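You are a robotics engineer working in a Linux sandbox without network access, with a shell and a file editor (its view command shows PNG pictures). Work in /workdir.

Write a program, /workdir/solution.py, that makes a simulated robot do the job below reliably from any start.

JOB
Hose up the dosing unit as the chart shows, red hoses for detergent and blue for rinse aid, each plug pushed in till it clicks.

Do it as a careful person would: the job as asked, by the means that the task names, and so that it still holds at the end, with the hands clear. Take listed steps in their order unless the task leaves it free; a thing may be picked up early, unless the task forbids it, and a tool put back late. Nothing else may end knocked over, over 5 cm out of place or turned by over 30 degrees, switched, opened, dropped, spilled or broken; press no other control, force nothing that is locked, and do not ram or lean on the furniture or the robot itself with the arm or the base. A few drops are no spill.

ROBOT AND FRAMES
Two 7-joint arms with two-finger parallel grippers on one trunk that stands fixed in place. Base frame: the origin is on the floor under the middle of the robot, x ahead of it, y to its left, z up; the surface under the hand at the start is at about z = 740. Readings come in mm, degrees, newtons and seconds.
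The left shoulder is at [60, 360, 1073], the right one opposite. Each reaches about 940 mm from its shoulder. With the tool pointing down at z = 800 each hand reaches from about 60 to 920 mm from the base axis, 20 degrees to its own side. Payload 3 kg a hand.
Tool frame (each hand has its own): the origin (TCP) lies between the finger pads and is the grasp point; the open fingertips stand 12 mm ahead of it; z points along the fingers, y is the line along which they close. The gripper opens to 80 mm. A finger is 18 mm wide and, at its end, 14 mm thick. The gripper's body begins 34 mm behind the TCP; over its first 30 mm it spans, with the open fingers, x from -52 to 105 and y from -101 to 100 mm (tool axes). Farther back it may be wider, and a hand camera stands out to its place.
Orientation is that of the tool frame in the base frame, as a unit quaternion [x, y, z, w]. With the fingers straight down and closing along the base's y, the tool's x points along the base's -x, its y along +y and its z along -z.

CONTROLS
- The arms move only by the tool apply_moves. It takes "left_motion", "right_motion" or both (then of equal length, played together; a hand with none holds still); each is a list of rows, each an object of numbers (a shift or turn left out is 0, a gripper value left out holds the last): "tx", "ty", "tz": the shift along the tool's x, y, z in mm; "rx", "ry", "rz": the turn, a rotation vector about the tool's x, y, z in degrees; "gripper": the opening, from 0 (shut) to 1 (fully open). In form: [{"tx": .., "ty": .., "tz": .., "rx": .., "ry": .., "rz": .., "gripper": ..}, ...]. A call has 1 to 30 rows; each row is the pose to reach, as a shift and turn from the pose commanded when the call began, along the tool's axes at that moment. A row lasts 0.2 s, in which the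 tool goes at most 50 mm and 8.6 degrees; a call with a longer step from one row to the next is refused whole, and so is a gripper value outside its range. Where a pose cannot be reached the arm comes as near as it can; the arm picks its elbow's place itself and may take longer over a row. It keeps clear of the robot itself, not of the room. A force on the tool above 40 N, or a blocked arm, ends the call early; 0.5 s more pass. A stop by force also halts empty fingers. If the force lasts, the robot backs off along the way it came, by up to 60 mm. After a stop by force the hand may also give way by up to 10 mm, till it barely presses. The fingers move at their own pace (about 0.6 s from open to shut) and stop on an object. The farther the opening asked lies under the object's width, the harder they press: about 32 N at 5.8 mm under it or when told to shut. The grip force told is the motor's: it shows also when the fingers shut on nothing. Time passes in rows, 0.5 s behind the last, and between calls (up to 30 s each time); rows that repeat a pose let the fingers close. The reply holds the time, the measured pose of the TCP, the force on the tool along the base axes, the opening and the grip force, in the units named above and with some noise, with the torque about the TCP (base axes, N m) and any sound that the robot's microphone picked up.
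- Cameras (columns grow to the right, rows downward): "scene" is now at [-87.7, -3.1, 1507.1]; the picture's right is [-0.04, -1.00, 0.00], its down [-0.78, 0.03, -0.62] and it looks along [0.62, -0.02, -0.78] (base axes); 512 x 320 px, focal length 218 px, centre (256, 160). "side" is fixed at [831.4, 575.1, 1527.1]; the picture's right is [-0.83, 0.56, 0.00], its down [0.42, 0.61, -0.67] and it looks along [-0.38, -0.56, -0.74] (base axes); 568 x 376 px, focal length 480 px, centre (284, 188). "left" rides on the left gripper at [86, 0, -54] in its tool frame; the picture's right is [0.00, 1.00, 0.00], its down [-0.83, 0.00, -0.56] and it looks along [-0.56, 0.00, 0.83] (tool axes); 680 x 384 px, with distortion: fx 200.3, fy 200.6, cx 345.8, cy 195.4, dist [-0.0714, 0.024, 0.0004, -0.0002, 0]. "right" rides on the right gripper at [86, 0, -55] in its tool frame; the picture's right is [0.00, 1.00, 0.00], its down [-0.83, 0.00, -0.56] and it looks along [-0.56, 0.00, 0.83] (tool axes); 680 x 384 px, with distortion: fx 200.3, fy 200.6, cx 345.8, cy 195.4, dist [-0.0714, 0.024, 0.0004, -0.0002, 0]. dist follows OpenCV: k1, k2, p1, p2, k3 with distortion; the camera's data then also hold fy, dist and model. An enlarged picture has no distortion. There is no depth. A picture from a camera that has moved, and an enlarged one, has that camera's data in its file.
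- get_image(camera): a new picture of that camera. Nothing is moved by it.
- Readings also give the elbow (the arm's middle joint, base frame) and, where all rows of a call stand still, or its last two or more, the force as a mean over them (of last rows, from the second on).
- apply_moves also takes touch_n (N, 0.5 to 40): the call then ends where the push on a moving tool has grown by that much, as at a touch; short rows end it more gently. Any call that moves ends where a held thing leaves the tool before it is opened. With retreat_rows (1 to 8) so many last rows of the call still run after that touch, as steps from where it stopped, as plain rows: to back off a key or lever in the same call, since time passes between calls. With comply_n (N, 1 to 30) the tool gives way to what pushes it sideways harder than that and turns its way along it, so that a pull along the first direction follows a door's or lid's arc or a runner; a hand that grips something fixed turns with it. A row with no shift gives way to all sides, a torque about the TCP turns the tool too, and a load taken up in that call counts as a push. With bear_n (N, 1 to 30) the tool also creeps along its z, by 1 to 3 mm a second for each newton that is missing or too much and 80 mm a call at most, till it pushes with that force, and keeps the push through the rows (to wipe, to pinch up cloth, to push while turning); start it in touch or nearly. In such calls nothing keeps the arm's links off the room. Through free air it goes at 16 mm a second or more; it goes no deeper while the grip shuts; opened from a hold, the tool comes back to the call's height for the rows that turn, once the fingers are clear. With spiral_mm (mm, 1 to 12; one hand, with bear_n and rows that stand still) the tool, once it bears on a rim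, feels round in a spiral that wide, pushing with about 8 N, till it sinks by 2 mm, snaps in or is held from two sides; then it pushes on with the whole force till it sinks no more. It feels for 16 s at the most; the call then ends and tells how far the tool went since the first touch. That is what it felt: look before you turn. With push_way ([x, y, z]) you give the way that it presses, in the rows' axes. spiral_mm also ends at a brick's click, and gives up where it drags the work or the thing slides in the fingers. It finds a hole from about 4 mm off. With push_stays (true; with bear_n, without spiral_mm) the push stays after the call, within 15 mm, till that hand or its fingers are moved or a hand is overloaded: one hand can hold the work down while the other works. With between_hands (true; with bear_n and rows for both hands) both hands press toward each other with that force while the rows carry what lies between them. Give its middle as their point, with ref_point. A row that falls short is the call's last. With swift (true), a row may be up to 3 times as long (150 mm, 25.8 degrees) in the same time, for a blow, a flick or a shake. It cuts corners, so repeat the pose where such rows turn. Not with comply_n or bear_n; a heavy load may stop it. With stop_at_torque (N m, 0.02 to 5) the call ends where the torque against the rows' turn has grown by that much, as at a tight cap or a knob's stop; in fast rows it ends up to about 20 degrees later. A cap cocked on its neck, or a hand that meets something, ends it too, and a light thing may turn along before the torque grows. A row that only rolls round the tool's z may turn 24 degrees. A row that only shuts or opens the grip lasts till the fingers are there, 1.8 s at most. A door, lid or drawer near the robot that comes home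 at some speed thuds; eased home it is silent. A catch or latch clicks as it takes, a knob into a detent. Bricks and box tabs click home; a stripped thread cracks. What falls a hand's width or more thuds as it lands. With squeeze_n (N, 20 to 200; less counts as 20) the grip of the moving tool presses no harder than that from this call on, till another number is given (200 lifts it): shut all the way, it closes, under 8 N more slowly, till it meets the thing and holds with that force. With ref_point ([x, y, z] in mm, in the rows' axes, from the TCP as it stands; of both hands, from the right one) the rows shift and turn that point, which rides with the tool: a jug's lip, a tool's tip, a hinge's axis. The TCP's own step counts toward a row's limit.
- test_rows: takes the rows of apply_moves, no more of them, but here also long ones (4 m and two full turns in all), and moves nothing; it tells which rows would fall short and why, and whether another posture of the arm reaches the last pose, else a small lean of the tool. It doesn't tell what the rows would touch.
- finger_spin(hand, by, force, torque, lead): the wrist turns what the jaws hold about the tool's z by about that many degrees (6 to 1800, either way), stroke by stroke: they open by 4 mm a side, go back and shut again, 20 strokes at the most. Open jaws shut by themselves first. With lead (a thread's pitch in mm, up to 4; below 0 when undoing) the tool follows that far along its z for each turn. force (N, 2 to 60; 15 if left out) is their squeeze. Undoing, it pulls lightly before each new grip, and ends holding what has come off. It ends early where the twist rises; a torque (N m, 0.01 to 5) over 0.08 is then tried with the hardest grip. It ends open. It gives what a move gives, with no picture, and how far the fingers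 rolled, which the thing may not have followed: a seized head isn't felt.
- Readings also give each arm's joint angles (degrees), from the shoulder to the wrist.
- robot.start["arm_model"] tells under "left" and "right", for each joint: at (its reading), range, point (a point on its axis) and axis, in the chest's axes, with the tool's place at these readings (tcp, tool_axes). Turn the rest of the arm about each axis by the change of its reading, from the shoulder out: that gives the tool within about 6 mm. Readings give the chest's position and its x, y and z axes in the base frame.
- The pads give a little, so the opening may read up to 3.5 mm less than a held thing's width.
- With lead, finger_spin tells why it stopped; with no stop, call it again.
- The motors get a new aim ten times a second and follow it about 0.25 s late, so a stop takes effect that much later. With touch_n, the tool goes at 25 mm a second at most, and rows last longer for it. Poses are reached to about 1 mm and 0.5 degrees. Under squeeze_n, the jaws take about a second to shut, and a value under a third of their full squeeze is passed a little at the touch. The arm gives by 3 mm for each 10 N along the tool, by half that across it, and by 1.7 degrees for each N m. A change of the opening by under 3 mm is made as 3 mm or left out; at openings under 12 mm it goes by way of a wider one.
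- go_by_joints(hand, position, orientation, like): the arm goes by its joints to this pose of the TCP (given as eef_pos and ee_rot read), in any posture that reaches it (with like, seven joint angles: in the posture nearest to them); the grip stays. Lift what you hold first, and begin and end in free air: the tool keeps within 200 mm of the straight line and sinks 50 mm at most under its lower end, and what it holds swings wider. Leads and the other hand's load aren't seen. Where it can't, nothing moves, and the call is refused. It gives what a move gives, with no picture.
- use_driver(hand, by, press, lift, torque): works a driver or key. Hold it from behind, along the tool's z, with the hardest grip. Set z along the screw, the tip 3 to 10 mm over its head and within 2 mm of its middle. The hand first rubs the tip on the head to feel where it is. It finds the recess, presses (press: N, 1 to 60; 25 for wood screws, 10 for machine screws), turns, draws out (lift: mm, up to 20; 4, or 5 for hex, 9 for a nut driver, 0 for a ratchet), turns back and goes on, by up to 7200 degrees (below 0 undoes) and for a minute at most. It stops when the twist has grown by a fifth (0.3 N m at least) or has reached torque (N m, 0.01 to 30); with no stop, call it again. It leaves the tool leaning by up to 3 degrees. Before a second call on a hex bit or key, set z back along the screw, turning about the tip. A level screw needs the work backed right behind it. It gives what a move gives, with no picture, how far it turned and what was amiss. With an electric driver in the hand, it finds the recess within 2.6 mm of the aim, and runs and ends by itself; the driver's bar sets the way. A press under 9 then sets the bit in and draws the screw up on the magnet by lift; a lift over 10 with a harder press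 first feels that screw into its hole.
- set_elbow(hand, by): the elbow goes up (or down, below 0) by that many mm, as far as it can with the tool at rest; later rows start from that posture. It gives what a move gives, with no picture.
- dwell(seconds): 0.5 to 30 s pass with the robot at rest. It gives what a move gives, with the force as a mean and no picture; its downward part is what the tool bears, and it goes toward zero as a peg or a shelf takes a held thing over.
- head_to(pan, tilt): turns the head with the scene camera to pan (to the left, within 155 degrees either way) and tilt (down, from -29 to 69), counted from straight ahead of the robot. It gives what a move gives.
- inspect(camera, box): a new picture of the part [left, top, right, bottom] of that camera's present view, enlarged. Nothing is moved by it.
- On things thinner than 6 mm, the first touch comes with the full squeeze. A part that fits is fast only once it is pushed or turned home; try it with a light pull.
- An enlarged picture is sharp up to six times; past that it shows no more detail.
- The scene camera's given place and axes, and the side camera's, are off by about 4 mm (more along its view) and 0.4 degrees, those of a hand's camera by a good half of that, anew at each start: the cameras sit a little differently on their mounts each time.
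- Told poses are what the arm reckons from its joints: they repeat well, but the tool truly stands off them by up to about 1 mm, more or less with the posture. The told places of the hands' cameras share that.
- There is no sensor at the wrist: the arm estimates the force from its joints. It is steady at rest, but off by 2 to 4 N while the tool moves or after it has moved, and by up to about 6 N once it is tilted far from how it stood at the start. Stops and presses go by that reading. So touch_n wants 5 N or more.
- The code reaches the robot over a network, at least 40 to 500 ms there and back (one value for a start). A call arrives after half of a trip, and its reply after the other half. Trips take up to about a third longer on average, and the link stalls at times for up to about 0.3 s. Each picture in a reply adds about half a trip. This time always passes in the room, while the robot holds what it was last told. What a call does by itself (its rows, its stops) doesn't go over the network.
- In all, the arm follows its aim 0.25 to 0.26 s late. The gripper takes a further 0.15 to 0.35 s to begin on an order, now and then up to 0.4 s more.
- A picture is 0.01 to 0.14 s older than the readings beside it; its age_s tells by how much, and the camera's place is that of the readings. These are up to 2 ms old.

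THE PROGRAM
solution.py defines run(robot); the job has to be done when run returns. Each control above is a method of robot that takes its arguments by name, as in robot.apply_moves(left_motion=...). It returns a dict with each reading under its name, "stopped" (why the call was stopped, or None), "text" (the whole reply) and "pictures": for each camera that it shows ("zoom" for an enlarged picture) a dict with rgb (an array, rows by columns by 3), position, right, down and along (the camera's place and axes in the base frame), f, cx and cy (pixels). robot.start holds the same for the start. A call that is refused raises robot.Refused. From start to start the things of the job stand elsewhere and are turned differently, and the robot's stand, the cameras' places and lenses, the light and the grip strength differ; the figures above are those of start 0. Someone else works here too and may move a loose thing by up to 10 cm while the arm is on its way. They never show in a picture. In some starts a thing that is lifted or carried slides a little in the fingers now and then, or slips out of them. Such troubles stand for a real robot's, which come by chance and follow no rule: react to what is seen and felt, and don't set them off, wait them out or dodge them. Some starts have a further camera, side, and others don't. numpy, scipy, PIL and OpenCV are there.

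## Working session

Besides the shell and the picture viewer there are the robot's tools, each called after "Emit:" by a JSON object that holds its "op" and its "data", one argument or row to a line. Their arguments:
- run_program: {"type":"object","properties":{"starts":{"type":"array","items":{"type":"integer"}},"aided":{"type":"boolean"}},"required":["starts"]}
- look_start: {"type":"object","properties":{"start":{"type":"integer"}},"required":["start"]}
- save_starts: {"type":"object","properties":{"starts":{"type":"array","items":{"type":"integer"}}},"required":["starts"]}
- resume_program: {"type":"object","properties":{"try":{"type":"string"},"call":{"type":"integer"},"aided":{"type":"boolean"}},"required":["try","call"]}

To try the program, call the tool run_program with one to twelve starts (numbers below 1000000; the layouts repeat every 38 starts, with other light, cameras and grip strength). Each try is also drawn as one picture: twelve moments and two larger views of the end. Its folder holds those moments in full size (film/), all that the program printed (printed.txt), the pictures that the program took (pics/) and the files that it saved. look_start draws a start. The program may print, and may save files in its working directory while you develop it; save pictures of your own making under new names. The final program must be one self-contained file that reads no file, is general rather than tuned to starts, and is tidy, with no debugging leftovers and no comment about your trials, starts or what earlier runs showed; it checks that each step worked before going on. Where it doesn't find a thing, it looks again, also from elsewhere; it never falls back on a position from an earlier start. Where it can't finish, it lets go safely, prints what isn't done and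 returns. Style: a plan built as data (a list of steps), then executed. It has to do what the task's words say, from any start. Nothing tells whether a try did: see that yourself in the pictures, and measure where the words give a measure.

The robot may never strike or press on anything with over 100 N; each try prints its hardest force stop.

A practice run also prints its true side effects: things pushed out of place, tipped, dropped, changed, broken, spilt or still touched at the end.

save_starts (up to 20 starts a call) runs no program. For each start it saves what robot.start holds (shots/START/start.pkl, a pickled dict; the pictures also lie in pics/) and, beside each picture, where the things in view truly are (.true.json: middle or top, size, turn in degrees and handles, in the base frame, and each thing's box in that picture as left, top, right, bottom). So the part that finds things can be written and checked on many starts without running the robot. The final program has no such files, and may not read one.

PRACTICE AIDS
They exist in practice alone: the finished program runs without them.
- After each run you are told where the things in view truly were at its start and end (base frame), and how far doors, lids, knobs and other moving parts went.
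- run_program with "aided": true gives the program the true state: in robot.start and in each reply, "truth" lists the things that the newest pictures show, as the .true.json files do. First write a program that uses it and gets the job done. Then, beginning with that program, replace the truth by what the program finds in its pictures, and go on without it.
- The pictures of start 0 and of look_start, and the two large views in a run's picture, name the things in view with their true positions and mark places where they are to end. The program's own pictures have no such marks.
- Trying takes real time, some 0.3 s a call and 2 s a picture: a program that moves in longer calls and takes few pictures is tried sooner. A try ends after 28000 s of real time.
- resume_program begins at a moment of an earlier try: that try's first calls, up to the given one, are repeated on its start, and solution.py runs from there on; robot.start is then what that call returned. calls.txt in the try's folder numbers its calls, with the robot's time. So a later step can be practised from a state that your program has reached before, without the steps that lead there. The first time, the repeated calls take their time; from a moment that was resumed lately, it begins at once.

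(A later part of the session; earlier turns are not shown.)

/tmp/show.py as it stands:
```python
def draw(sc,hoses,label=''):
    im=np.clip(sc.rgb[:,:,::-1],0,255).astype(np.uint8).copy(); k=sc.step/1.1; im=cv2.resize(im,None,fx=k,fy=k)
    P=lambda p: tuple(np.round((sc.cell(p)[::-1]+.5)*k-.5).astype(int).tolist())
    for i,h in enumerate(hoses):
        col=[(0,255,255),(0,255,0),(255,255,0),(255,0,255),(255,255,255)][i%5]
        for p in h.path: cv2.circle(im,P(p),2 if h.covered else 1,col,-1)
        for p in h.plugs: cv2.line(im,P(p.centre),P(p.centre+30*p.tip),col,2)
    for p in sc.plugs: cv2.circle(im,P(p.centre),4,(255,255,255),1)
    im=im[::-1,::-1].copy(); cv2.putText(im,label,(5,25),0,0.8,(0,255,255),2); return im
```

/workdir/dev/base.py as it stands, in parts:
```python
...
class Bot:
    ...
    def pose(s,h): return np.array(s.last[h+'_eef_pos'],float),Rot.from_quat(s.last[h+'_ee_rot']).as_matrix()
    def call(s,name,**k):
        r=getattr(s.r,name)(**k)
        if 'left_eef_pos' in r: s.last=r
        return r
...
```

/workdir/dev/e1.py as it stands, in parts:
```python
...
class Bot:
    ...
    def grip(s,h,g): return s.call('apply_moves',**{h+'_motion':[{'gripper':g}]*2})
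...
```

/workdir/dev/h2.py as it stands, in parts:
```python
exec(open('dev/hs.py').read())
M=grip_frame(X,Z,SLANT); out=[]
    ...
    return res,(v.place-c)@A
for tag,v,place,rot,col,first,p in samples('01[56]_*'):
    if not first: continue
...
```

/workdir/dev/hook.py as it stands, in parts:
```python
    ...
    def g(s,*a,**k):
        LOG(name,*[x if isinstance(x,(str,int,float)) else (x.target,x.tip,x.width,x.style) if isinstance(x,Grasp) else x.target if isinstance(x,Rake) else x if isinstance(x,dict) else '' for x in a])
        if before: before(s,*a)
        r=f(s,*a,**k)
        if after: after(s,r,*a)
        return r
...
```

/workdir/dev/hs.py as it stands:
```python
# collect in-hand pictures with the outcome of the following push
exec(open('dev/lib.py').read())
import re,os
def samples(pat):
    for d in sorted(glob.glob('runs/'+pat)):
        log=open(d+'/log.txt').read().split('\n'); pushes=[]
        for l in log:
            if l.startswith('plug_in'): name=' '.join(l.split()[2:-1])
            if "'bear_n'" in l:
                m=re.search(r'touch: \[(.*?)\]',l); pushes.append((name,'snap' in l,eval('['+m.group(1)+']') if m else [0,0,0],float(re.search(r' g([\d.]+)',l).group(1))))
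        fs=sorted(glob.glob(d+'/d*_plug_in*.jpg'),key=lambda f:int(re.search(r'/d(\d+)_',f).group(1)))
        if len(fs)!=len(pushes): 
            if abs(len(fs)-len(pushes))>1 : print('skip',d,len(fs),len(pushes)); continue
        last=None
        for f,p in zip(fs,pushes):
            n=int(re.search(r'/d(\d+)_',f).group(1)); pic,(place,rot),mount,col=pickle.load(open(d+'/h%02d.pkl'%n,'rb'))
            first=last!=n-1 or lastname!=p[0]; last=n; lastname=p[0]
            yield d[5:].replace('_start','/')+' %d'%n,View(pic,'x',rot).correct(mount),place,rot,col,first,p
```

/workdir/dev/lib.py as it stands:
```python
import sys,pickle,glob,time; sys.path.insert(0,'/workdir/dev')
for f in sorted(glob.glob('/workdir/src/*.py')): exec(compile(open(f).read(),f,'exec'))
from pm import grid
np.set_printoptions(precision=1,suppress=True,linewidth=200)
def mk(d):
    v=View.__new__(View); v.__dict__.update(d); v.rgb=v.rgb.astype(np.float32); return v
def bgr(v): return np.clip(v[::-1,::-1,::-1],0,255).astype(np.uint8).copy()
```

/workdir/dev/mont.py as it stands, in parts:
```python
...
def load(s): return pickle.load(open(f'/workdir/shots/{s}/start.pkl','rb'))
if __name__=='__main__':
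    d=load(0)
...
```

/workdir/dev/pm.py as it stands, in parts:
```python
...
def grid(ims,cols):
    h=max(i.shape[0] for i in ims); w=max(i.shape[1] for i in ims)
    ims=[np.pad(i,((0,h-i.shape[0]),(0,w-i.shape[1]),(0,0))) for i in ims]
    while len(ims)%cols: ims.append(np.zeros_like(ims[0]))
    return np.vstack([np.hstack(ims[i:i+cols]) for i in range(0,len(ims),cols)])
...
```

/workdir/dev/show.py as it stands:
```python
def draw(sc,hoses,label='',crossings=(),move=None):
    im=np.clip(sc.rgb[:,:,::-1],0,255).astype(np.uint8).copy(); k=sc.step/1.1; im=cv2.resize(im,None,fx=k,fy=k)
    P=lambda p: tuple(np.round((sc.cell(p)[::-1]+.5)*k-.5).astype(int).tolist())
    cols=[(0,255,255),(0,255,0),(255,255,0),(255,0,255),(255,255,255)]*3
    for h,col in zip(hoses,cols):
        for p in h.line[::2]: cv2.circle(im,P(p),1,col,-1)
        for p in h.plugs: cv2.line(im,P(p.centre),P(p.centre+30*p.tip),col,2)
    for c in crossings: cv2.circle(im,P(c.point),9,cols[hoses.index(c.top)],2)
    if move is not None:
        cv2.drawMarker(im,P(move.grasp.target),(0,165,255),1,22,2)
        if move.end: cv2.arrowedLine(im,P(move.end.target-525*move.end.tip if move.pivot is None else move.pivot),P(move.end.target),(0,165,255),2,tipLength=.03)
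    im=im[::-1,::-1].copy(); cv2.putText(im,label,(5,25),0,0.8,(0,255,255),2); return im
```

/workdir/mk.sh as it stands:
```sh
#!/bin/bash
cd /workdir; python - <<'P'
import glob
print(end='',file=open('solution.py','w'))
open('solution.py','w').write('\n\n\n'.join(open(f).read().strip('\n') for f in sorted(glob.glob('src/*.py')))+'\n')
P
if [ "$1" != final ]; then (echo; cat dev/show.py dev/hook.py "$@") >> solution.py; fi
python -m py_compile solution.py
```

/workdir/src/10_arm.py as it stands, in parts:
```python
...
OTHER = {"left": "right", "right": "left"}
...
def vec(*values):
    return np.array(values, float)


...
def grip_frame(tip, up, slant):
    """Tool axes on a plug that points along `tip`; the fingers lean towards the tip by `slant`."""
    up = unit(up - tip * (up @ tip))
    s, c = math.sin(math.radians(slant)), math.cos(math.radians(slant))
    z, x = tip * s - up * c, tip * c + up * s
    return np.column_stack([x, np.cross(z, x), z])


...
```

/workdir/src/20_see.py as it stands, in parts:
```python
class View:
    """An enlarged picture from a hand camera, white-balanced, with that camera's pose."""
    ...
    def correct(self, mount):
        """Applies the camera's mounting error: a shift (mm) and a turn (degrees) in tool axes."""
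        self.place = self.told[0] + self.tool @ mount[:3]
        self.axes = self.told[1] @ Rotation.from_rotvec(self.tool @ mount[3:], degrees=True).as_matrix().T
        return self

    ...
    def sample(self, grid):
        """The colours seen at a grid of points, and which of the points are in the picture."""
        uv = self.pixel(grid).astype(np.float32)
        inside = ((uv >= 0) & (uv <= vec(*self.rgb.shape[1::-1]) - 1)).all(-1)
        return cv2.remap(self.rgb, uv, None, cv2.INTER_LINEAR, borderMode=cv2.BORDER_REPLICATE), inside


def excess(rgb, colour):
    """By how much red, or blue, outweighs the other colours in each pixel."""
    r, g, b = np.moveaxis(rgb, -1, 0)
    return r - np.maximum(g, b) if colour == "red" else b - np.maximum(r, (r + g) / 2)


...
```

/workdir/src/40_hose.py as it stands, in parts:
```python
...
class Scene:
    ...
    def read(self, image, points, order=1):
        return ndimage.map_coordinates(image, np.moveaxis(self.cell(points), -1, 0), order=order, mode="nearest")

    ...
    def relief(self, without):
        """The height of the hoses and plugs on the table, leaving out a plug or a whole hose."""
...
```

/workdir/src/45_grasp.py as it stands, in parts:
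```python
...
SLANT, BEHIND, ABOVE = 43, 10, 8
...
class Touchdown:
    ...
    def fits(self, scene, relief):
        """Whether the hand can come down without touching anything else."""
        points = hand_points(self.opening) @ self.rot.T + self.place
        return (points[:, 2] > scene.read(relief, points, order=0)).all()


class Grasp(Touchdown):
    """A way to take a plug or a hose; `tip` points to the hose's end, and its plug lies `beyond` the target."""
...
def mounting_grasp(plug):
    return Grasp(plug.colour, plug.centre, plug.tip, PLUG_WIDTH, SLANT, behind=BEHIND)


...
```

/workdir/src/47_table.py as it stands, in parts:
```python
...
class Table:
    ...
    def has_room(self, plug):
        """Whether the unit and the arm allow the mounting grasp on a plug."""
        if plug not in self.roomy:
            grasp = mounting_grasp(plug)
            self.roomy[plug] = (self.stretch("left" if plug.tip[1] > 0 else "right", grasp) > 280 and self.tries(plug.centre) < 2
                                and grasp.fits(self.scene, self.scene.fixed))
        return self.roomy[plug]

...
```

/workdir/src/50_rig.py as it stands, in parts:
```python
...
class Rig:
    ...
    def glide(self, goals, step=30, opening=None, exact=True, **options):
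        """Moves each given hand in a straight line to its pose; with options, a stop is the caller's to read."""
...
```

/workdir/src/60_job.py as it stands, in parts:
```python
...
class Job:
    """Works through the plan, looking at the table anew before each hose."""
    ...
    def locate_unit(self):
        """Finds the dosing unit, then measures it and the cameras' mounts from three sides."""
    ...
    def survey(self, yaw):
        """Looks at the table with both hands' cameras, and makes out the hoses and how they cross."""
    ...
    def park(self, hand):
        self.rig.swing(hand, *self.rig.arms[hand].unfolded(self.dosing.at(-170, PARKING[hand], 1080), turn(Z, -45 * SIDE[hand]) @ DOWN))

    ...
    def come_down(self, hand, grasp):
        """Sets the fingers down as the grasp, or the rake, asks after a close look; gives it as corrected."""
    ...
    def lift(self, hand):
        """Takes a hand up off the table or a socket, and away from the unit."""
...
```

View /workdir/view/a.png

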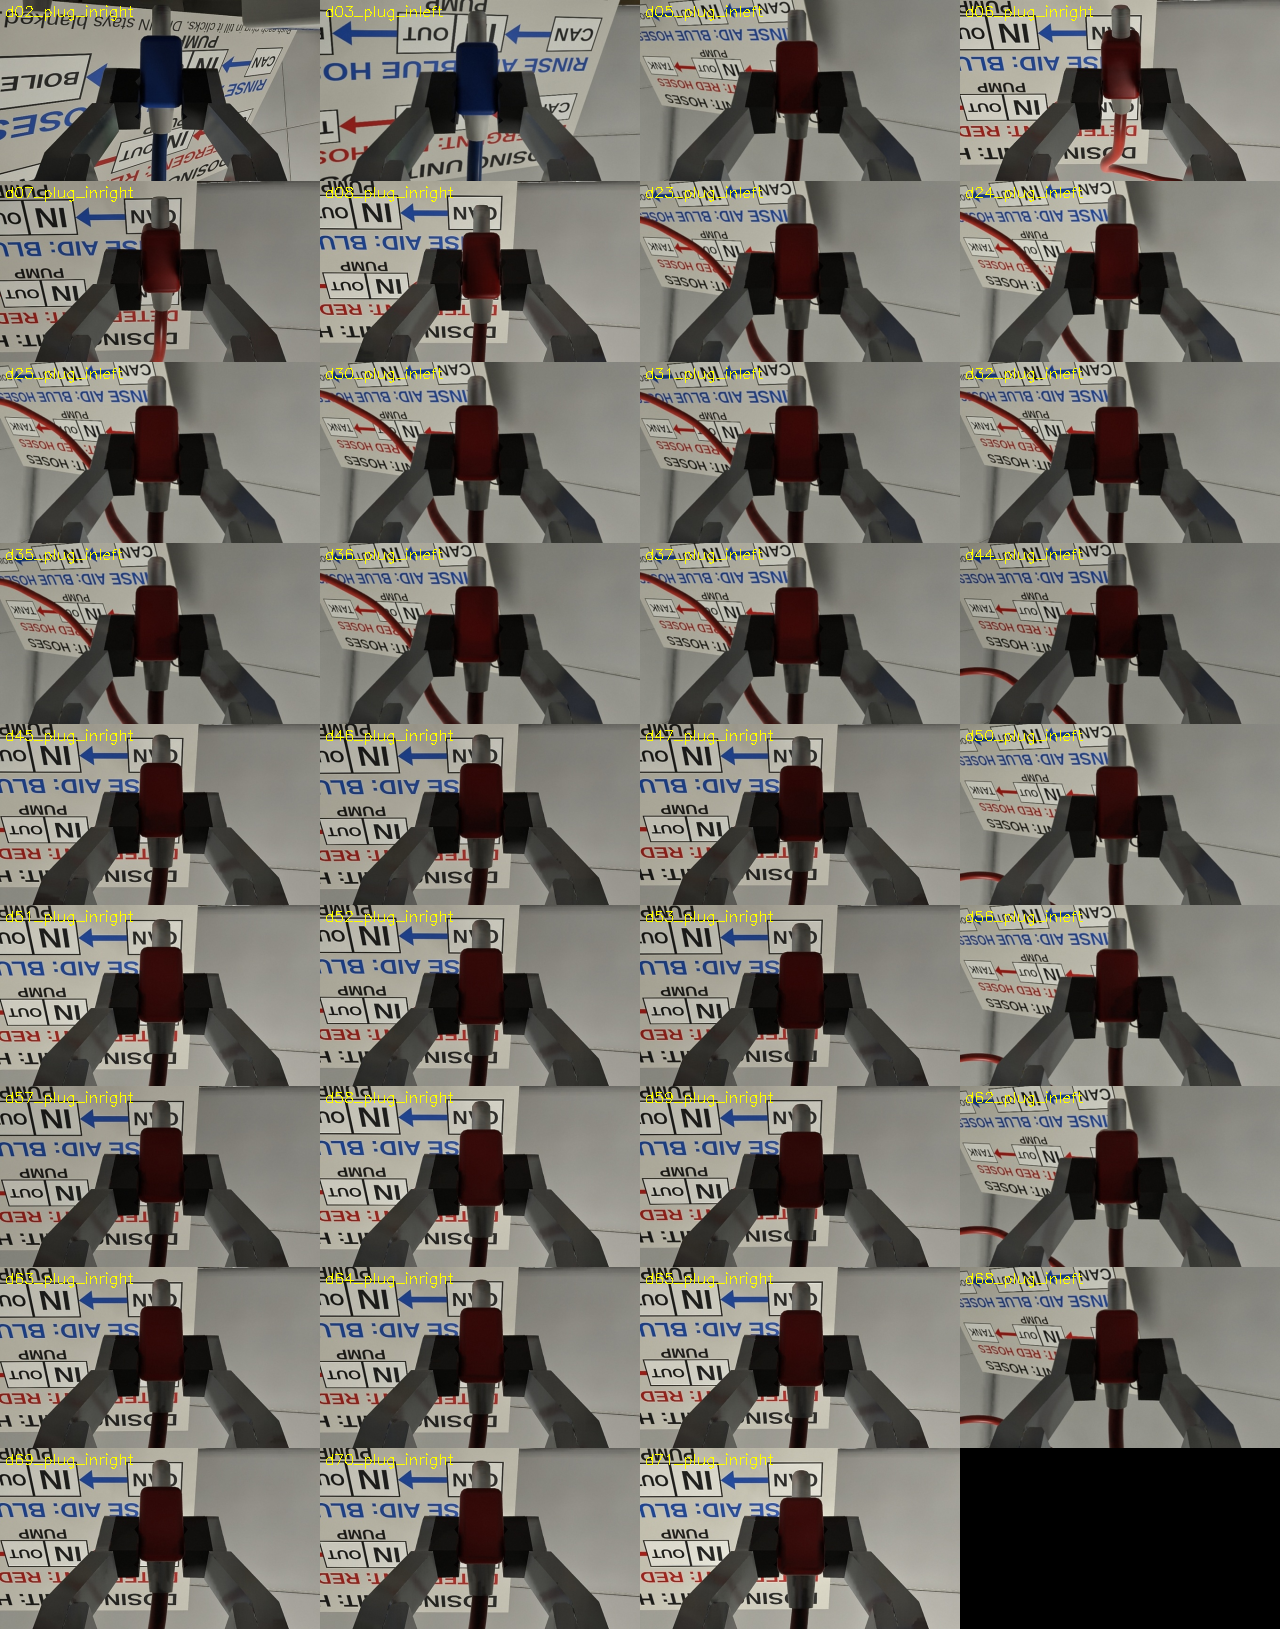

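```bash
cd /workdir && cat > dev/x2.py <<'E'

def run(robot):
    job=Job(robot); job.locate_unit(); job.survey(0); rig=job.rig; out=[]
    T=job.table
    for hose in T.hoses:
        for plug in hose.plugs:
            hand='left' if plug.tip[1]>0 else 'right'
            if abs(plug.tip[1])<0.7 or not T.has_room(plug) or not mounting_grasp(plug).fits(T.scene,T.scene.relief(plug)): continue
            if sum(o[0]==hand for o in out)>=12: continue
            try:
                job.park(OTHER[hand]); g=job.come_down(hand,mounting_grasp(plug))
                for slant,behind,rise in((43,10,0),(35,10,1),(27,8,2),(19,10,2),(43,6,2),(49,12,2),(55,10,3),(61,8,4)):
                    k=Grasp(g.colour,g.target,g.tip,17,slant,behind=behind,rise=rise)
                    if slant>50 and not k.fits(T.scene,T.scene.relief(plug)): continue
                    rig.glide({hand:(rig.pose(hand)[0]+4*Z,rig.pose(hand)[1])}); rig.glide({hand:(k.place+4*Z,k.rot)}); rig.glide({hand:(k.place,k.rot)},step=3)
                    p=rig.call('inspect',camera=hand,box=[265,195,425,335])['pictures']['zoom']
                    out.append((hand,p,rig.pose(hand),rig.mounts[hand],g.colour,g.target,g.tip))
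                job.lift(hand); rig.grip(hand,80)
            except Trouble as t: print(t); job.lift(hand)
    pickle.dump(out,open('cal.pkl','wb')); print(len(out))
E
./mk.sh dev/x2.py
```

```text
(no output)
```

Emit:
{"op": "run_program", "data": {
  "starts": [34,0,23]
}}

```text
start 34: the program ran to its end; ended at 186 s after 165 calls; force stops 0; side effects: none; picture: runs/017_start34/film.png
truly, at the start (base frame, mm): red hose middle [361.0, 142.0, 744.0]; red hose plug middle [389.0, 402.0, 748.0], turned 29.0 degrees; red hose plug middle [309.0, -114.0, 748.0], turned -101.0 degrees; blue hose middle [373.0, -31.0, 746.0]; blue hose plug middle [306.0, 222.0, 748.0], turned -44.0 degrees; blue hose plug middle [378.0, -290.0, 748.0], turned -106.0 degrees; red hose middle [430.0, -66.0, 745.0]; red hose plug middle [441.0, 197.0, 749.0], turned 88.0 degrees; red hose plug middle [419.0, -329.0, 748.0], turned -75.0 degrees; blue hose middle [449.0, 52.0, 744.0]; blue hose plug middle [411.0, 313.0, 748.0], turned -73.0 degrees; blue hose plug middle [487.0, -209.0, 748.0], turned -65.0 degrees; blanking plug middle [558.0, -235.0, 798.0], turned 90.0 degrees; hose chart middle [774.0, -101.0, 903.0], turned -101.0 degrees
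truly, at the end (base frame, mm): red hose middle [361.0, 142.0, 744.0]; red hose plug middle [389.0, 402.0, 748.0], turned 28.0 degrees; red hose plug middle [309.0, -114.0, 748.0], turned -100.0 degrees; blue hose middle [373.0, -31.0, 746.0]; blue hose plug middle [306.0, 222.0, 748.0], turned -44.0 degrees; blue hose plug middle [378.0, -290.0, 748.0], turned -119.0 degrees; red hose middle [430.0, -66.0, 745.0]; red hose plug middle [441.0, 197.0, 749.0], turned 88.0 degrees; red hose plug middle [419.0, -329.0, 748.0], turned -75.0 degrees; blue hose middle [449.0, 52.0, 744.0]; blue hose plug middle [411.0, 313.0, 748.0], turned -73.0 degrees; blue hose plug middle [487.0, -209.0, 748.0], turned -65.0 degrees; stacking post middle [378.0, 480.0, 785.0], turned 90.0 degrees; orange marker peg middle [320.0, 509.0, 767.0], turned 90.0 degrees; stacking post middle [378.0, 538.0, 785.0], turned 90.0 degrees; long divider middle [435.0, 567.0, 771.0], turned -90.0 degrees
24

start 0: the program ran to its end; ended at 145 s after 168 calls; force stops 0; side effects: none; picture: runs/017_start0/film.png
truly, at the start (base frame, mm): red hose middle [409.0, 113.0, 744.0]; red hose plug middle [397.0, 377.0, 748.0], turned -74.0 degrees; red hose plug middle [423.0, -151.0, 748.0], turned -95.0 degrees; blue hose middle [440.0, -25.0, 744.0]; blue hose plug middle [451.0, 239.0, 748.0], turned 14.0 degrees; blue hose plug middle [419.0, -287.0, 748.0], turned 49.0 degrees; red hose middle [525.0, -100.0, 746.0]; red hose plug middle [538.0, 162.0, 749.0], turned 83.0 degrees; red hose plug middle [516.0, -361.0, 748.0], turned -9.0 degrees; blue hose middle [519.0, 47.0, 746.0]; blue hose plug middle [554.0, 307.0, 748.0], turned 157.0 degrees; blue hose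 plug middle [481.0, -212.0, 748.0], turned 30.0 degrees; blanking plug middle [658.0, -235.0, 798.0], turned 90.0 degrees; stacking post middle [478.0, 480.0, 785.0], turned 90.0 degrees; hose chart middle [846.0, 19.0, 903.0], turned -105.0 degrees; orange marker peg middle [420.0, 509.0, 767.0], turned 90.0 degrees
truly, at the end (base frame, mm): red hose middle [409.0, 113.0, 744.0]; red hose plug middle [397.0, 377.0, 748.0], turned -74.0 degrees; red hose plug middle [423.0, -151.0, 748.0], turned -95.0 degrees; blue hose middle [440.0, -25.0, 744.0]; blue hose plug middle [451.0, 239.0, 748.0], turned 13.0 degrees; blue hose plug middle [419.0, -287.0, 748.0], turned 50.0 degrees; red hose middle [525.0, -100.0, 746.0]; red hose plug middle [538.0, 162.0, 749.0], turned 84.0 degrees; red hose plug middle [516.0, -361.0, 748.0], turned 23.0 degrees; blue hose middle [519.0, 47.0, 746.0]; blue hose plug middle [554.0, 307.0, 748.0], turned 140.0 degrees; blue hose plug middle [481.0, -212.0, 749.0], turned 79.0 degrees; blanking plug middle [658.0, -235.0, 798.0], turned 90.0 degrees; stacking post middle [478.0, 538.0, 785.0], turned 90.0 degrees; stacking post middle [478.0, 596.0, 785.0], turned 90.0 degrees; stacking post middle [478.0, 480.0, 785.0], turned 90.0 degrees
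24

start 23: the program ran to its end; ended at 106 s after 100 calls; force stops 0; side effects: none; picture: runs/017_start23/film.png
truly, at the start (base frame, mm): red hose middle [294.0, 135.0, 744.0]; red hose plug middle [295.0, 399.0, 748.0], turned -62.0 degrees; red hose plug middle [294.0, -128.0, 748.0], turned -79.0 degrees; blue hose middle [447.0, -124.0, 744.0]; blue hose plug middle [483.0, 137.0, 748.0], turned 34.0 degrees; blue hose plug middle [407.0, -383.0, 748.0], turned 33.0 degrees; red hose middle [416.0, -35.0, 746.0]; red hose plug middle [413.0, 228.0, 748.0], turned -90.0 degrees; red hose plug middle [457.0, -294.0, 749.0], turned 114.0 degrees; blue hose middle [446.0, 145.0, 744.0]; blue hose plug middle [491.0, 402.0, 748.0], turned 45.0 degrees; blue hose plug middle [377.0, -106.0, 748.0], turned -93.0 degrees; blanking plug middle [558.0, -235.0, 798.0], turned 90.0 degrees; hose chart middle [743.0, -58.0, 903.0], turned -105.0 degrees; stacking post middle [378.0, 480.0, 785.0], turned 90.0 degrees
truly, at the end (base frame, mm): red hose middle [294.0, 135.0, 744.0]; red hose plug middle [295.0, 399.0, 748.0], turned -64.0 degrees; red hose plug middle [294.0, -128.0, 748.0], turned -78.0 degrees; blue hose middle [447.0, -124.0, 744.0]; blue hose plug middle [483.0, 137.0, 748.0], turned 34.0 degrees; blue hose plug middle [407.0, -383.0, 748.0], turned 28.0 degrees; red hose middle [416.0, -35.0, 746.0]; red hose plug middle [413.0, 228.0, 748.0], turned -90.0 degrees; red hose plug middle [457.0, -294.0, 749.0], turned 114.0 degrees; blue hose middle [446.0, 145.0, 744.0]; blue hose plug middle [491.0, 402.0, 748.0], turned 45.0 degrees; blue hose plug middle [377.0, -106.0, 748.0], turned -93.0 degrees; stacking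 post middle [378.0, 538.0, 785.0], turned 90.0 degrees; blanking plug middle [558.0, -235.0, 798.0], turned 90.0 degrees; stacking post middle [378.0, 596.0, 785.0], turned 90.0 degrees; stacking post middle [378.0, 480.0, 785.0], turned 90.0 degrees
the hose no longer lies where it was seen
12
```

```bash
cd /workdir && cat > dev/h3.py <<'E'
exec(open('dev/hs.py').read())
M=grip_frame(X,Z,SLANT)
def prof(v,place,rot,col):
    A=rot@M.T; c=place+A@vec(BEHIND,0,-ABOVE)
    s=np.arange(-40,36,0.1); y=np.arange(-1.5,1.6,.25)
    g=c+s[None,:,None]*A[:,0]+y[:,None,None]*A[:,1]+8.5*A[:,2]
    rgb=v.sample(g)[0].mean(0); return s,rgb,excess(rgb,col)/(rgb.max(1)+8),(v.place-c)@A
def cal():
    for f in sorted(glob.glob('runs/017_*/cal.pkl')):
        for i,(hand,p,(place,rot),mount,col,target,tip) in enumerate(pickle.load(open(f,'rb'))):
            slant=math.degrees(math.atan2(rot[:,2]@tip,-rot[2,2]))
            yield f[9:-8]+' %d'%i,View(p,hand,rot).correct(mount),place,rot,col,(slant,(target-place)@tip,place[2]-target[2])
if __name__=='__main__':
    ims=[]
    for tag,v,place,rot,col,tr in cal():
        if int(tag.split()[1])>=8: continue
        s,rgb,sat,eye=prof(v,place,rot,col)
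        im=cv2.resize(bgr(v.rgb)[::-1,::-1],(320,180)); pl=np.full((110,320,3),255,np.uint8)
        for val,c in((sat*100,(0,0,255)),(rgb.min(1)/2.5,(0,0,0))):
            cv2.polylines(pl,[np.column_stack([(s+40)*4.2,105-val]).astype(np.int32)],False,c)
        im=np.vstack([im,pl]); cv2.putText(im,'%s %.0f %.1f %.1f'%(tag,*tr),(2,14),0,.45,(0,255,255)); ims.append(im)
    cv2.imwrite('view/a.png',grid(ims,4))
E
python dev/h3.py
```

```text
(no output)
```

View /workdir/view/a.png

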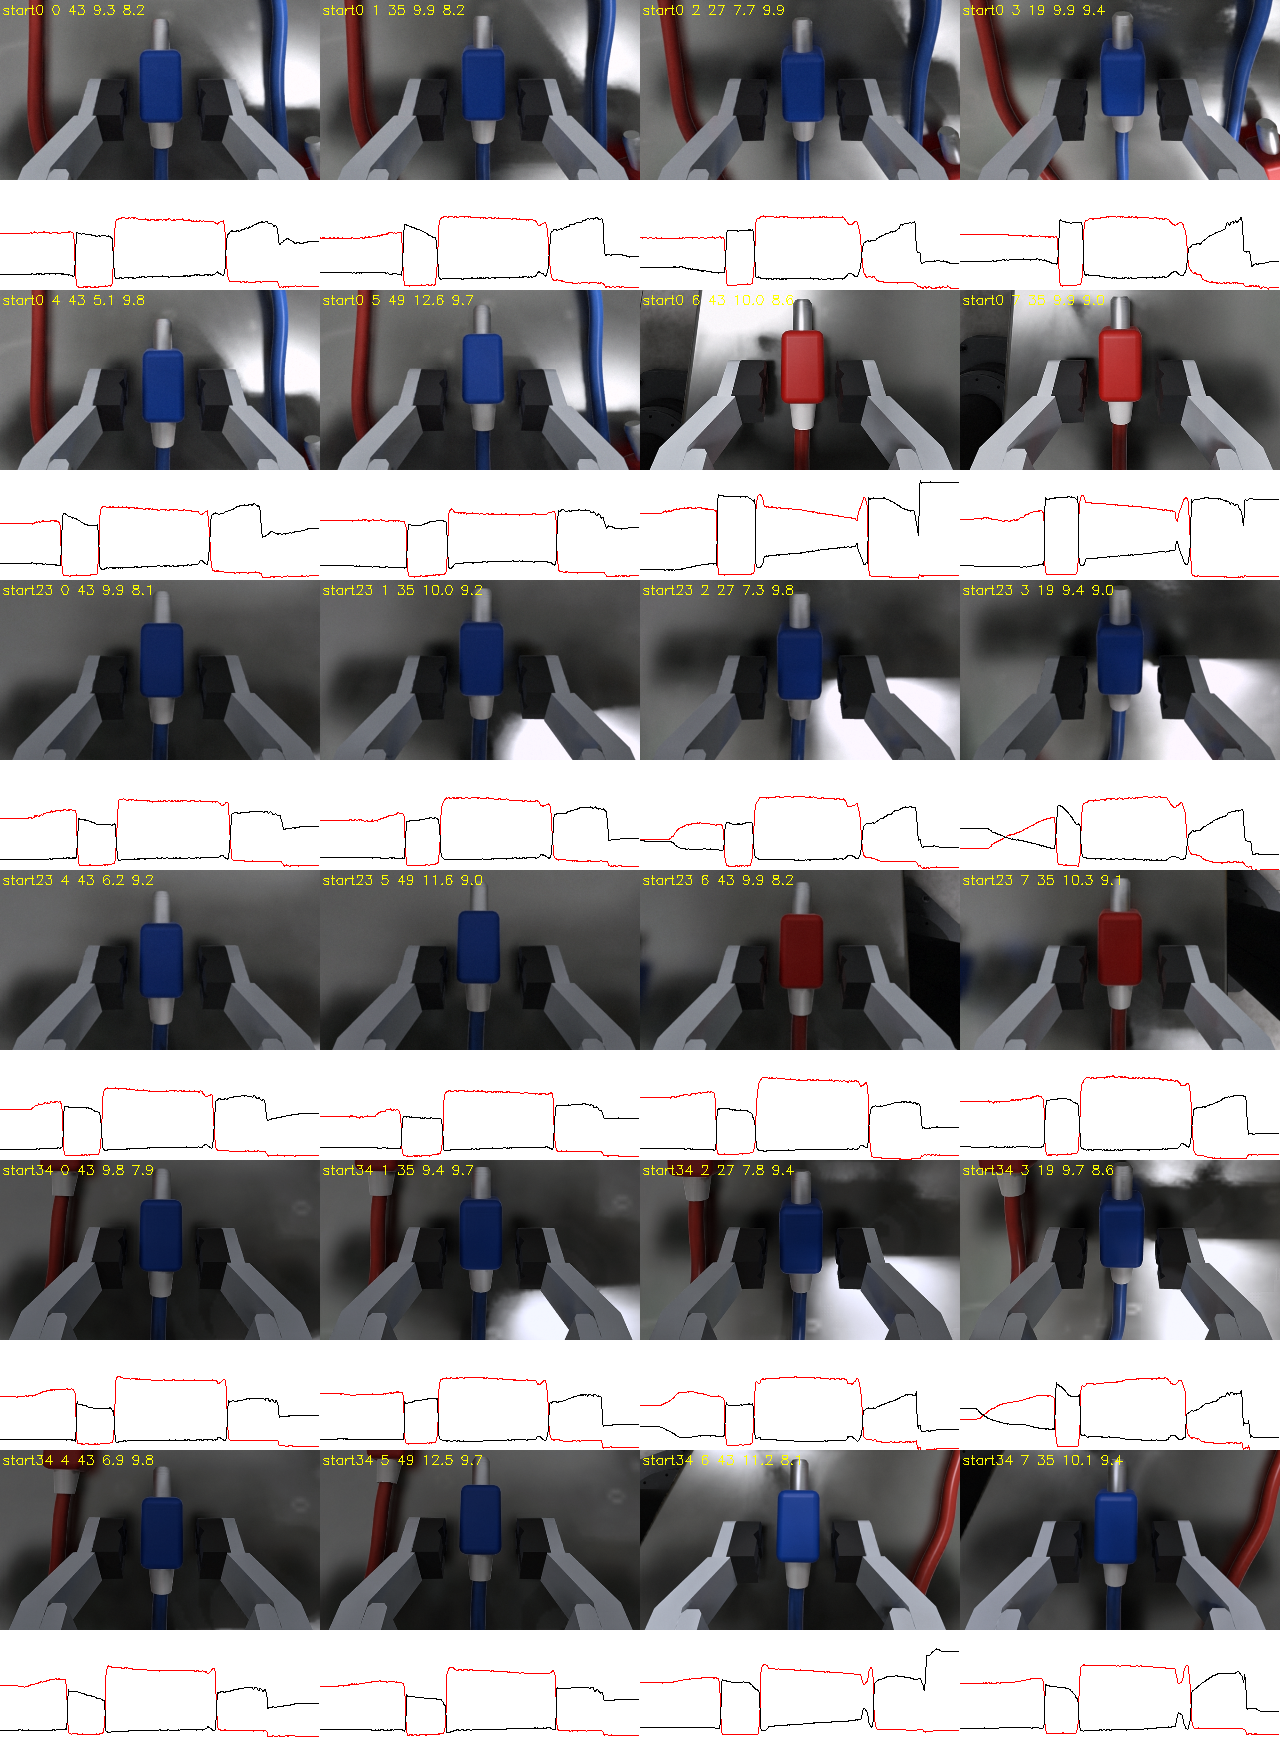

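```bash
cd /workdir && cat > dev/h4.py <<'E'
__name__='x'; exec(open('dev/h3.py').read())
def edges(v,place,rot,col):
    s,rgb,sat,eye=prof(v,place,rot,col); pale=rgb.min(1)
    on=ndimage.median_filter(sat,15)>0.22
    ch=np.flatnonzero(np.diff(on.astype(int))); i=np.searchsorted(ch,400); res=[]
    for k in ch[i-2:i+1]:
        w=pale[k-10:k+11]; lo,hi=w[:3].mean(),w[-3:].mean()
        res.append(s[k-10]-0.05+0.1*np.clip((hi-w)/(hi-lo),0,1).sum())
    return np.array(res),eye[::2]
def predict(h,eye,G):
    L,f,ce,cr,nr,off=G; slant,behind,above=h
    arc=np.radians(np.arange(0,91,10))
    front=np.vstack([np.column_stack([L-f+f*np.cos(arc),8.5-f+f*np.sin(arc)]),[L,nr]]); 
    back=front*(-1,1); back[-1,1]=6
    def proj(P):
        p=(P[:,0]+off+behind+1j*(P[:,1]-above))*np.exp(-1j*math.radians(slant-SLANT))+complex(-BEHIND,ABOVE)
        return eye[0]+(p.real-eye[0])*(8.5-eye[1])/(p.imag-eye[1])
    return np.array([proj(np.array([[ce,cr],[ce,3]])).min(),proj(back).min(),proj(front).max()])
D=[(tag,*edges(v,place,rot,col),tr) for tag,v,place,rot,col,tr in cal()]
def res(G):
    out=[]
    for tag,e,eye,tr in D:
        r=predict(tr,eye,G)-e; out+=[r.mean()/0.6,(r[1]-r[0])/0.1,(r[2]-r[1])/0.2]
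    return np.array(out)
fit=least_squares(res,[13.9,2.5,-23.5,4.5,4,0],loss='soft_l1'); G=fit.x; print(G.round(2).tolist(),res(G).reshape(-1,3).std(0))
def solve(e,eye): return least_squares(lambda h:np.append((predict(h,eye,G)-e)/0.1,(h-vec(43,10,8))/vec(30,5,2)),[43,10,8]).x
E=np.array([solve(e,eye)-tr for tag,e,eye,tr in D]); T=np.array([d[3] for d in D])
for sl in(19,27,35,43,49,55): 
    m=abs(T[:,0]-sl)<2
    if m.any(): print(sl,m.sum(),E[m].mean(0),E[m].std(0))
ok=[];bad=[]
for tag,v,place,rot,col,first,p in samples('01[56]_*'):
    if not first: continue
    try: h=solve(*edges(v,place,rot,col))
    except Exception as e: print(tag,'fail'); continue
    (ok if p[1] else bad).append((tag,h,p))
A=np.array([o[1] for o in ok]); print('ok',len(A),A.mean(0),A.std(0),np.percentile(A[:,0],[0,5,25,50,75,95,100]))
for tag,h,p in sorted(bad,key=lambda b:b[1][0]): print(tag,h,p[0],p[2])
E
python dev/h4.py
```

```text
[13.8, 2.74, -23.86, 4.34, 3.92, 0.65] [0.3 0.8 0.7]
19 10 [-0.1  0.2 -0.2] [0.5 0.3 0.4]
27 10 [-0.5  0.2 -0.3] [0.5 0.2 0.4]
35 10 [-0.2  0.   0. ] [0.6 0.2 0.6]
43 20 [-0.1 -0.  -0.1] [0.7 0.2 0.6]
49 10 [ 0.1 -0.  -0. ] [0.9 0.1 0.5]
016/30 96 fail
ok 112 [43.3  9.9  8. ] [1.5 0.7 0.9] [39.  41.  42.7 43.3 44.  45.4 50.1]
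016/34 6 [14.8  6.4 16.7] detergent IN [-4.0, 2.6, -4.9]
016/29 2 [39.1  9.5  8.2] detergent CAN [1.9, -1.4, -10.3]
015/0 15 [39.6 10.7  8.8] detergent CAN [3.1, -3.7, -6.6]
015/1 20 [39.9 10.   8. ] BOILER [1.4, 2.1, -10.5]
016/30 99 [43.1  9.7  8. ] rinse OUT [-0.4, -0.9, -5.9]
015/0 34 [43.3 10.5  8.3] detergent CAN [-0.7, -1.6, -8.0]
015/0 10 [43.4  9.7  9.1] detergent CAN [-3.1, 0.9, -4.6]
015/0 5 [43.5 10.3  9.6] detergent CAN [-1.8, -1.3, -10.0]
015/1 6 [43.8 10.1  7.8] detergent CAN [-1.1, -2.3, -9.6]
015/1 11 [45.1 10.5  7.4] TANK [0.3, -2.3, -3.1]
015/16 19 [45.6 11.   7.3] BOILER [-0.6, 1.1, -7.7]
016/37 11 [47.6  9.2  6.2] TANK [0.0, 0.2, -6.1]
016/22 9 [47.7 10.5  6.6] TANK [0.1, 0.0, -5.6]
016/33 20 [47.8  9.8  6.3] TANK [0.2, 0.2, -6.9]
016/32 17 [47.9 11.1  7.1] detergent OUT [-3.0, 0.2, -7.6]
016/37 6 [47.9 10.1  6.4] BOILER [-0.1, 0.3, -4.3]
016/23 34 [48.  11.4  5.9] BOILER [0.5, -0.3, -4.9]
016/32 11 [48.2  9.7  6.6] rinse IN [-1.1, 0.1, -8.8]
016/31 56 [48.4 10.1  4.9] rinse IN [0.3, 0.3, -4.7]
016/23 119 [48.5 10.7  5.6] BOILER [0.1, 0.1, -3.6]
016/31 16 [48.5  9.4  5.1] TANK [0.3, 0.5, -6.3]
016/36 14 [48.6  9.7  6.4] TANK [-0.5, -0.7, -8.6]
016/23 24 [48.6 10.4  4.8] BOILER [0.2, -0.1, -3.9]
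016/23 19 [48.7  9.8  6.2] BOILER [-0.1, -0.1, -4.2]
016/23 94 [48.7 10.1  6.6] BOILER [0.1, -0.1, -4.3]
016/23 59 [48.8 10.1  6.4] BOILER [0.0, -0.2, -4.1]
016/23 149 [48.8 10.4  6. ] BOILER [0.3, -0.2, -4.2]
016/23 29 [48.8 10.3  6.1] BOILER [0.6, -0.5, -4.0]
016/23 124 [48.8 10.6  6.1] BOILER [-0.2, 0.4, -3.7]
016/23 134 [48.8 10.4  5.7] BOILER [0.2, 0.0, -4.1]
016/23 164 [48.9 10.   5.7] BOILER [0.2, -0.2, -3.9]
016/23 79 [48.9 10.   6.2] BOILER [-0.2, 0.0, -3.6]
016/37 18 [48.9 10.5  6. ] rinse IN [-0.1, 0.0, -5.6]
016/23 69 [48.9 11.2  6.3] BOILER [-0.3, -1.1, -6.4]
016/23 109 [48.9 10.4  6.2] BOILER [0.0, -0.3, -4.0]
016/23 144 [49.  10.8  5.3] BOILER [0.7, 0.7, -5.3]
016/23 64 [49.  10.7  6.2] BOILER [-0.7, -1.6, -7.1]
016/35 11 [49.   9.4  6.8] TANK [-0.2, 0.1, -5.3]
016/23 39 [49.  10.4  6.4] BOILER [0.3, -0.8, -3.6]
016/23 84 [49.1 10.7  5.3] BOILER [0.2, 0.0, -4.0]
016/23 89 [49.1 10.3  5.9] BOILER [0.1, -0.2, -3.6]
016/23 49 [49.1 10.5  6. ] BOILER [0.1, 0.2, -3.6]
016/23 99 [49.1 11.7  6.1] BOILER [0.0, -0.2, -4.3]
016/23 129 [49.1 10.   5.9] BOILER [0.2, -0.2, -3.9]
016/29 18 [49.2 11.3  6.2] rinse CAN [0.0, -0.2, -7.2]
016/23 104 [49.2 10.   5.8] BOILER [0.1, -0.1, -4.1]
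016/23 8 [49.3 10.5  6.4] detergent IN [-0.1, -0.3, -4.7]
016/23 154 [49.3 10.   6.4] BOILER [0.0, 0.2, -3.6]
016/23 44 [49.3 10.2  6. ] BOILER [0.0, 0.0, -3.4]
016/23 139 [49.3 10.1  6.3] BOILER [0.2, 0.1, -4.3]
016/23 114 [49.4 11.1  6.2] BOILER [0.0, 0.1, -3.4]
016/29 11 [49.6 10.3  5.4] TANK [-0.2, 0.3, -5.1]
016/23 159 [49.6 10.8  5.5] BOILER [0.4, -0.1, -3.5]
016/23 54 [49.7 11.3  5.9] BOILER [0.4, 0.1, -4.3]
016/22 15 [49.7 11.3  6.3] rinse CAN [0.0, -0.1, -5.5]
016/23 74 [49.8 10.3  5.8] BOILER [0.3, 0.0, -3.6]
016/30 49 [49.8 11.4  5.9] BOILER [0.1, -0.2, -3.1]
016/36 10 [49.8 10.8  6.4] rinse IN [0.1, -0.3, -5.7]
016/22 20 [49.9 10.7  6.3] rinse CAN [-0.7, 0.6, -8.1]
016/30 44 [50.1 10.6  5.9] BOILER [-0.2, -0.2, -4.8]
016/28 9 [50.1 10.2  5.9] rinse CAN [-0.6, 0.2, -8.1]
016/30 74 [51.  10.6  4.9] BOILER [0.2, 0.2, -2.6]
016/30 54 [51.1 10.1  5.5] BOILER [-1.5, -1.6, -5.8]
016/30 26 [51.1  9.9  5.6] BOILER [0.1, 0.0, -2.7]
016/23 14 [51.2 11.2  6.3] detergent IN [-0.7, -0.1, -7.0]
016/30 69 [51.7  9.9  5.2] BOILER [0.9, -0.1, -2.5]
016/30 59 [51.8 11.2  5.9] BOILER [-0.4, -1.7, -6.0]
016/30 79 [51.9 10.1  5.5] BOILER [-0.1, -0.6, -4.3]
016/30 89 [51.9 10.3  5.8] BOILER [-0.9, -0.3, -5.0]
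016/31 21 [52.  10.4  5.2] TANK [-0.2, 0.2, -6.1]
016/30 84 [52.  10.7  5.4] BOILER [0.5, 0.3, -2.4]
016/30 32 [52.2  9.4  5.1] BOILER [0.5, 0.5, -2.5]
016/30 64 [52.4  9.9  5.5] BOILER [0.3, 0.3, -3.6]
016/30 37 [52.5 11.1  5.9] BOILER [-0.2, -0.2, -4.9]
016/31 26 [53.5 10.1  3.4] TANK [0.5, 0.3, -2.8]
016/34 30 [54.1  9.3  4. ] detergent CAN [0.0, -0.6, -2.9]
016/34 23 [55.3 10.   2.9] detergent CAN [-1.2, -0.6, -2.4]
016/34 35 [56.1 10.   3.3] detergent CAN [1.0, 0.0, -2.4]
016/34 45 [57.1 10.4  3.9] detergent IN [-2.7, 0.2, -4.8]
016/31 31 [57.2 10.5  2.4] TANK [-2.6, -0.5, -4.7]
016/31 36 [57.9  9.9  1.7] TANK [-2.3, -1.2, -4.3]
016/34 69 [59.  10.4  2.4] detergent IN [-2.3, 0.1, -4.9]
016/31 41 [59.4  9.6  1.1] TANK [0.6, 0.5, -4.2]
016/34 51 [59.4  8.7  2.8] detergent IN [-2.0, 0.4, -4.2]
016/34 63 [60.2  9.7  2.7] detergent IN [-5.3, 0.7, -5.1]
016/34 57 [60.3  8.7  3. ] detergent IN [-3.6, 0.8, -5.2]
016/31 46 [61.3  9.4  0.7] TANK [-4.0, -2.5, -3.9]
```

```bash
cd /workdir && cat > src/46_grip.py <<'E'
# A plug's outline from the side, as (towards the nose + 1j * up): its collar's end, and its body's rear and front.
FILLET = 2.75 * np.exp(1j * np.radians(np.arange(0, 91, 10)))
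COLLAR_RIM = np.array([-23.2 + 4.35j, -23.2 + 3j])
BODY_REAR = -10.4 + 5.75j + 1j * FILLET
BODY_FRONT = np.append(11.7 + 5.75j + FILLET, 14.45 + 3.9j)
GRIP_BOX = [265, 195, 425, 335]
USUAL_GRIP = vec(SLANT, BEHIND, ABOVE)


def measure_grip(view, place, colour):
    """How the fingers truly hold a plug, as (slant, behind, above); None if it is not seen between them.

    The edges of hose, collar and body lie at different depths, so their places in the picture tell the plug's pitch.
    """
    tip, across, up = grip_frame(X, Z, SLANT) @ view.tool.T
    middle, run = place + BEHIND * tip - ABOVE * up, np.arange(-40, 36, 0.1)
    strip = middle + 8.5 * up + run[:, None] * tip + np.linspace(-1.5, 1.5, 13)[:, None, None] * across
    rgb = view.sample(strip)[0].mean(0)
    coloured = ndimage.median_filter(excess(rgb, colour) / (rgb.max(1) + 8), 15) > 0.22
    changes = np.flatnonzero(np.diff(coloured)[10:-10]) + 10
    front = np.searchsorted(run[changes], 0)
    if not coloured[400] or not 2 <= front < len(changes):
        return None
    edges = []
    for i in changes[front - 2:front + 1]:
        pale = rgb[i - 10:i + 11].min(1)
        before, after = pale[:3].mean(), pale[-3:].mean()
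        edges.append(run[i - 10] - 0.05 + 0.1 * np.clip((after - pale) / (after - before + 1e-6), 0, 1).sum())
    eye = complex((view.place - middle) @ tip, (view.place - middle) @ up)

    def misfit(grip):
        def seen(outline):
            rays = (outline + complex(grip[1], -grip[2])) * np.exp(1j * math.radians(SLANT - grip[0])) + complex(-BEHIND, ABOVE) - eye
            return eye.real + rays.real * (8.5 - eye.imag) / rays.imag
        errors = vec(seen(COLLAR_RIM).min(), seen(BODY_REAR).min(), seen(BODY_FRONT).max()) - edges
        return np.append(errors / 0.1, (grip - USUAL_GRIP) / vec(30, 5, 2))

    return least_squares(misfit, USUAL_GRIP).x
E
cat > dev/h5.py <<'E'
exec(open('dev/hs.py').read())
r=[]
for tag,v,place,rot,col,first,p in samples('01[56]_*'):
    g=measure_grip(v,place,col)
    if g is None or not 35<g[0]<62 or not first and tag.startswith('016/3') and tag[5] in'0235': print(tag,g,p[:3])
    if first and p[1]: r.append(g)
print(np.mean(r,0),np.std(r,0))
E
python dev/h5.py | cut -c1-110 | grep -v "016/30 [2-8][0-9] "; grep -B3 -h "blocked" runs/016_*/log.txt | cut -c1-210 | head -40
```

```text
016/30 90 [50.9 10.3  5.6] ('BOILER', False, [-3.5, -3.3, -7.5])
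016/30 91 [49.2 10.3  5.5] ('BOILER', False, [4.7, 1.8, -7.6])
016/30 96 None ('BOILER', True, [-0.7, -0.4, -9.6])
016/30 100 [49.9 10.   6.1] ('rinse OUT', False, [-4.2, -1.3, -8.0])
016/30 101 [49.6  9.6  4.9] ('rinse OUT', False, [4.0, -1.5, -8.0])
016/31 47 [62.1  9.2  0.6] ('TANK', False, [0.6, 10.6, -1.1])
016/32 12 [47.1  9.8  6.4] ('rinse IN', True, [-4.8, 1.0, -12.6])
016/32 18 [47.3 10.4  7.1] ('detergent OUT', True, [-5.3, -0.1, -12.8])
016/33 21 [47.1  9.6  5.9] ('TANK', True, [-2.7, -2.1, -12.2])
016/34 6 [14.8  6.4 16.7] ('detergent IN', False, [-4.0, 2.6, -4.9])
016/34 7 [24.5  3.8 15.9] ('detergent IN', False, [0.1, -4.7, -3.6])
016/34 71 [63.3  5.3  1. ] ('detergent IN', False, [-0.8, -0.1, -3.0])
016/35 12 [47.7 10.1  6.8] ('TANK', True, [-4.2, -2.4, -12.4])
  #318 385s go_by l [ 379.2  540.8 1079.7] q[ -6 -35 -21 148 -13  64 -63] g80.0 F[ 1  0 -1]  
take right (array([ 353.8, -304.2,  748.5]), array([ 0.1, -1. ,  0. ]), 17, (0, 0, 1, 0, 0, 0))
  #319 387s go_by r [ 423.4 -256.8 1001.7] q[ 23 -13  -3 142  -9  69 -29] g80.0 F[-1  1  0]  
  #320 391s go_by r [ 398.8 -312.7  930.3] q[ 36 -22 -29 162 -23  43 -62] g80.0 F[0 0 0]  stopped (right hand): the arm was blocked (forearm on something outside); the commanded pose is now the measur
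--
  #198 290s go_by l [ 376.   539.8 1080.2] q[ -5 -35 -21 149 -13  65 -63] g79.9 F[ 0 -1  0]  
take right (array([ 360.6, -398. ,  748.5]), array([-0.3, -1. ,  0. ]), 17, (0, 0, 1, 0, 0, 0))
  #199 291s go_by r [ 424.8 -303.5 1001.8] q[ 11 -17   1 146  -8  65 -25] g79.7 F[0 0 0]  
  #200 294s go_by r [ 404.3 -394.   940.9] q[ 22 -24 -30 162 -22  43 -56] g79.7 F[-1  0  0]  stopped (right hand): the arm was blocked (forearm on something outside); the commanded pose is now the measur
--
  #216 314s go_by l [ 375.9  539.8 1080. ] q[ -5 -36 -21 149 -13  65 -62] g79.9 F[ 0 -1  0]  
take right (array([ 360.8, -398. ,  748.5]), array([-0.3, -1. ,  0. ]), 17, (0, 0, 1, 0, 0, 0))
  #217 316s go_by r [ 424.9 -303.5 1002.2] q[ 10 -17   5 146 -15  66 -27] g79.7 F[0 0 0]  
  #218 319s go_by r [ 401.4 -395.5  936.5] q[ 21 -24 -28 163 -22  42 -58] g79.7 F[ 0  0 -1]  stopped (right hand): the arm was blocked (forearm on something outside); the commanded pose is now the measur
--
  #339 492s go_by l [ 379.2  540.3 1080.4] q[ -5 -35 -21 148 -13  65 -63] g79.9 F[-1 -1  0]  
take right (array([ 361.9, -291.4,  748.5]), array([-0.3, -1. ,  0. ]), 17, (0, 0, 1, 0, 0, 0))
  #340 493s go_by r [ 422.2 -250.4 1002.2] q[ 19 -15  -1 143  -2  67 -12] g79.8 F[-1  0  2]  
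  #341 496s go_by r [ 412.  -301.6  956.9] q[ 35 -22 -25 158 -19  48 -31] g79.8 F[0 1 3]  stopped (right hand): the arm was blocked (forearm on something outside); the commanded pose is now the measur
--
  #358 519s go_by l [ 378.8  540.7 1080. ] q[ -7 -34 -20 148 -12  65 -63] g79.9 F[ 0  0 -2]  
take right (array([ 361.7, -291.2,  748.5]), array([-0.3, -1. ,  0. ]), 17, (0, 0, 1, 0, 0, 0))
  #359 520s go_by r [ 422.4 -250.7 1001.7] q[ 21 -15   0 144 -13  67 -17] g79.8 F[0 2 1]  
  #360 523s go_by r [ 408.7 -298.8  950.7] q[ 35 -23 -25 159 -23  46 -35] g79.8 F[1 1 2]  stopped (right hand): the arm was blocked (forearm on something outside); the commanded pose is now the measurTraceback (most recent call last):
  File "/workdir/dev/h5.py", line 7, in <module>
    print(np.mean(r,0),np.std(r,0))
          ~~~~~~~^^^^^
    return _methods._mean(a, axis=axis, dtype=dtype,
           ~~~~~~~~~~~~~~^^^^^^^^^^^^^^^^^^^^^^^^^^^
                          out=out, **kwargs)
                          ^^^^^^^^^^^^^^^^^^
    arr = asanyarray(a)
ValueError: setting an array element with a sequence. The requested array has an inhomogeneous shape after 1 dimensions. The detected shape was (113,) + inhomogeneous part.
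```

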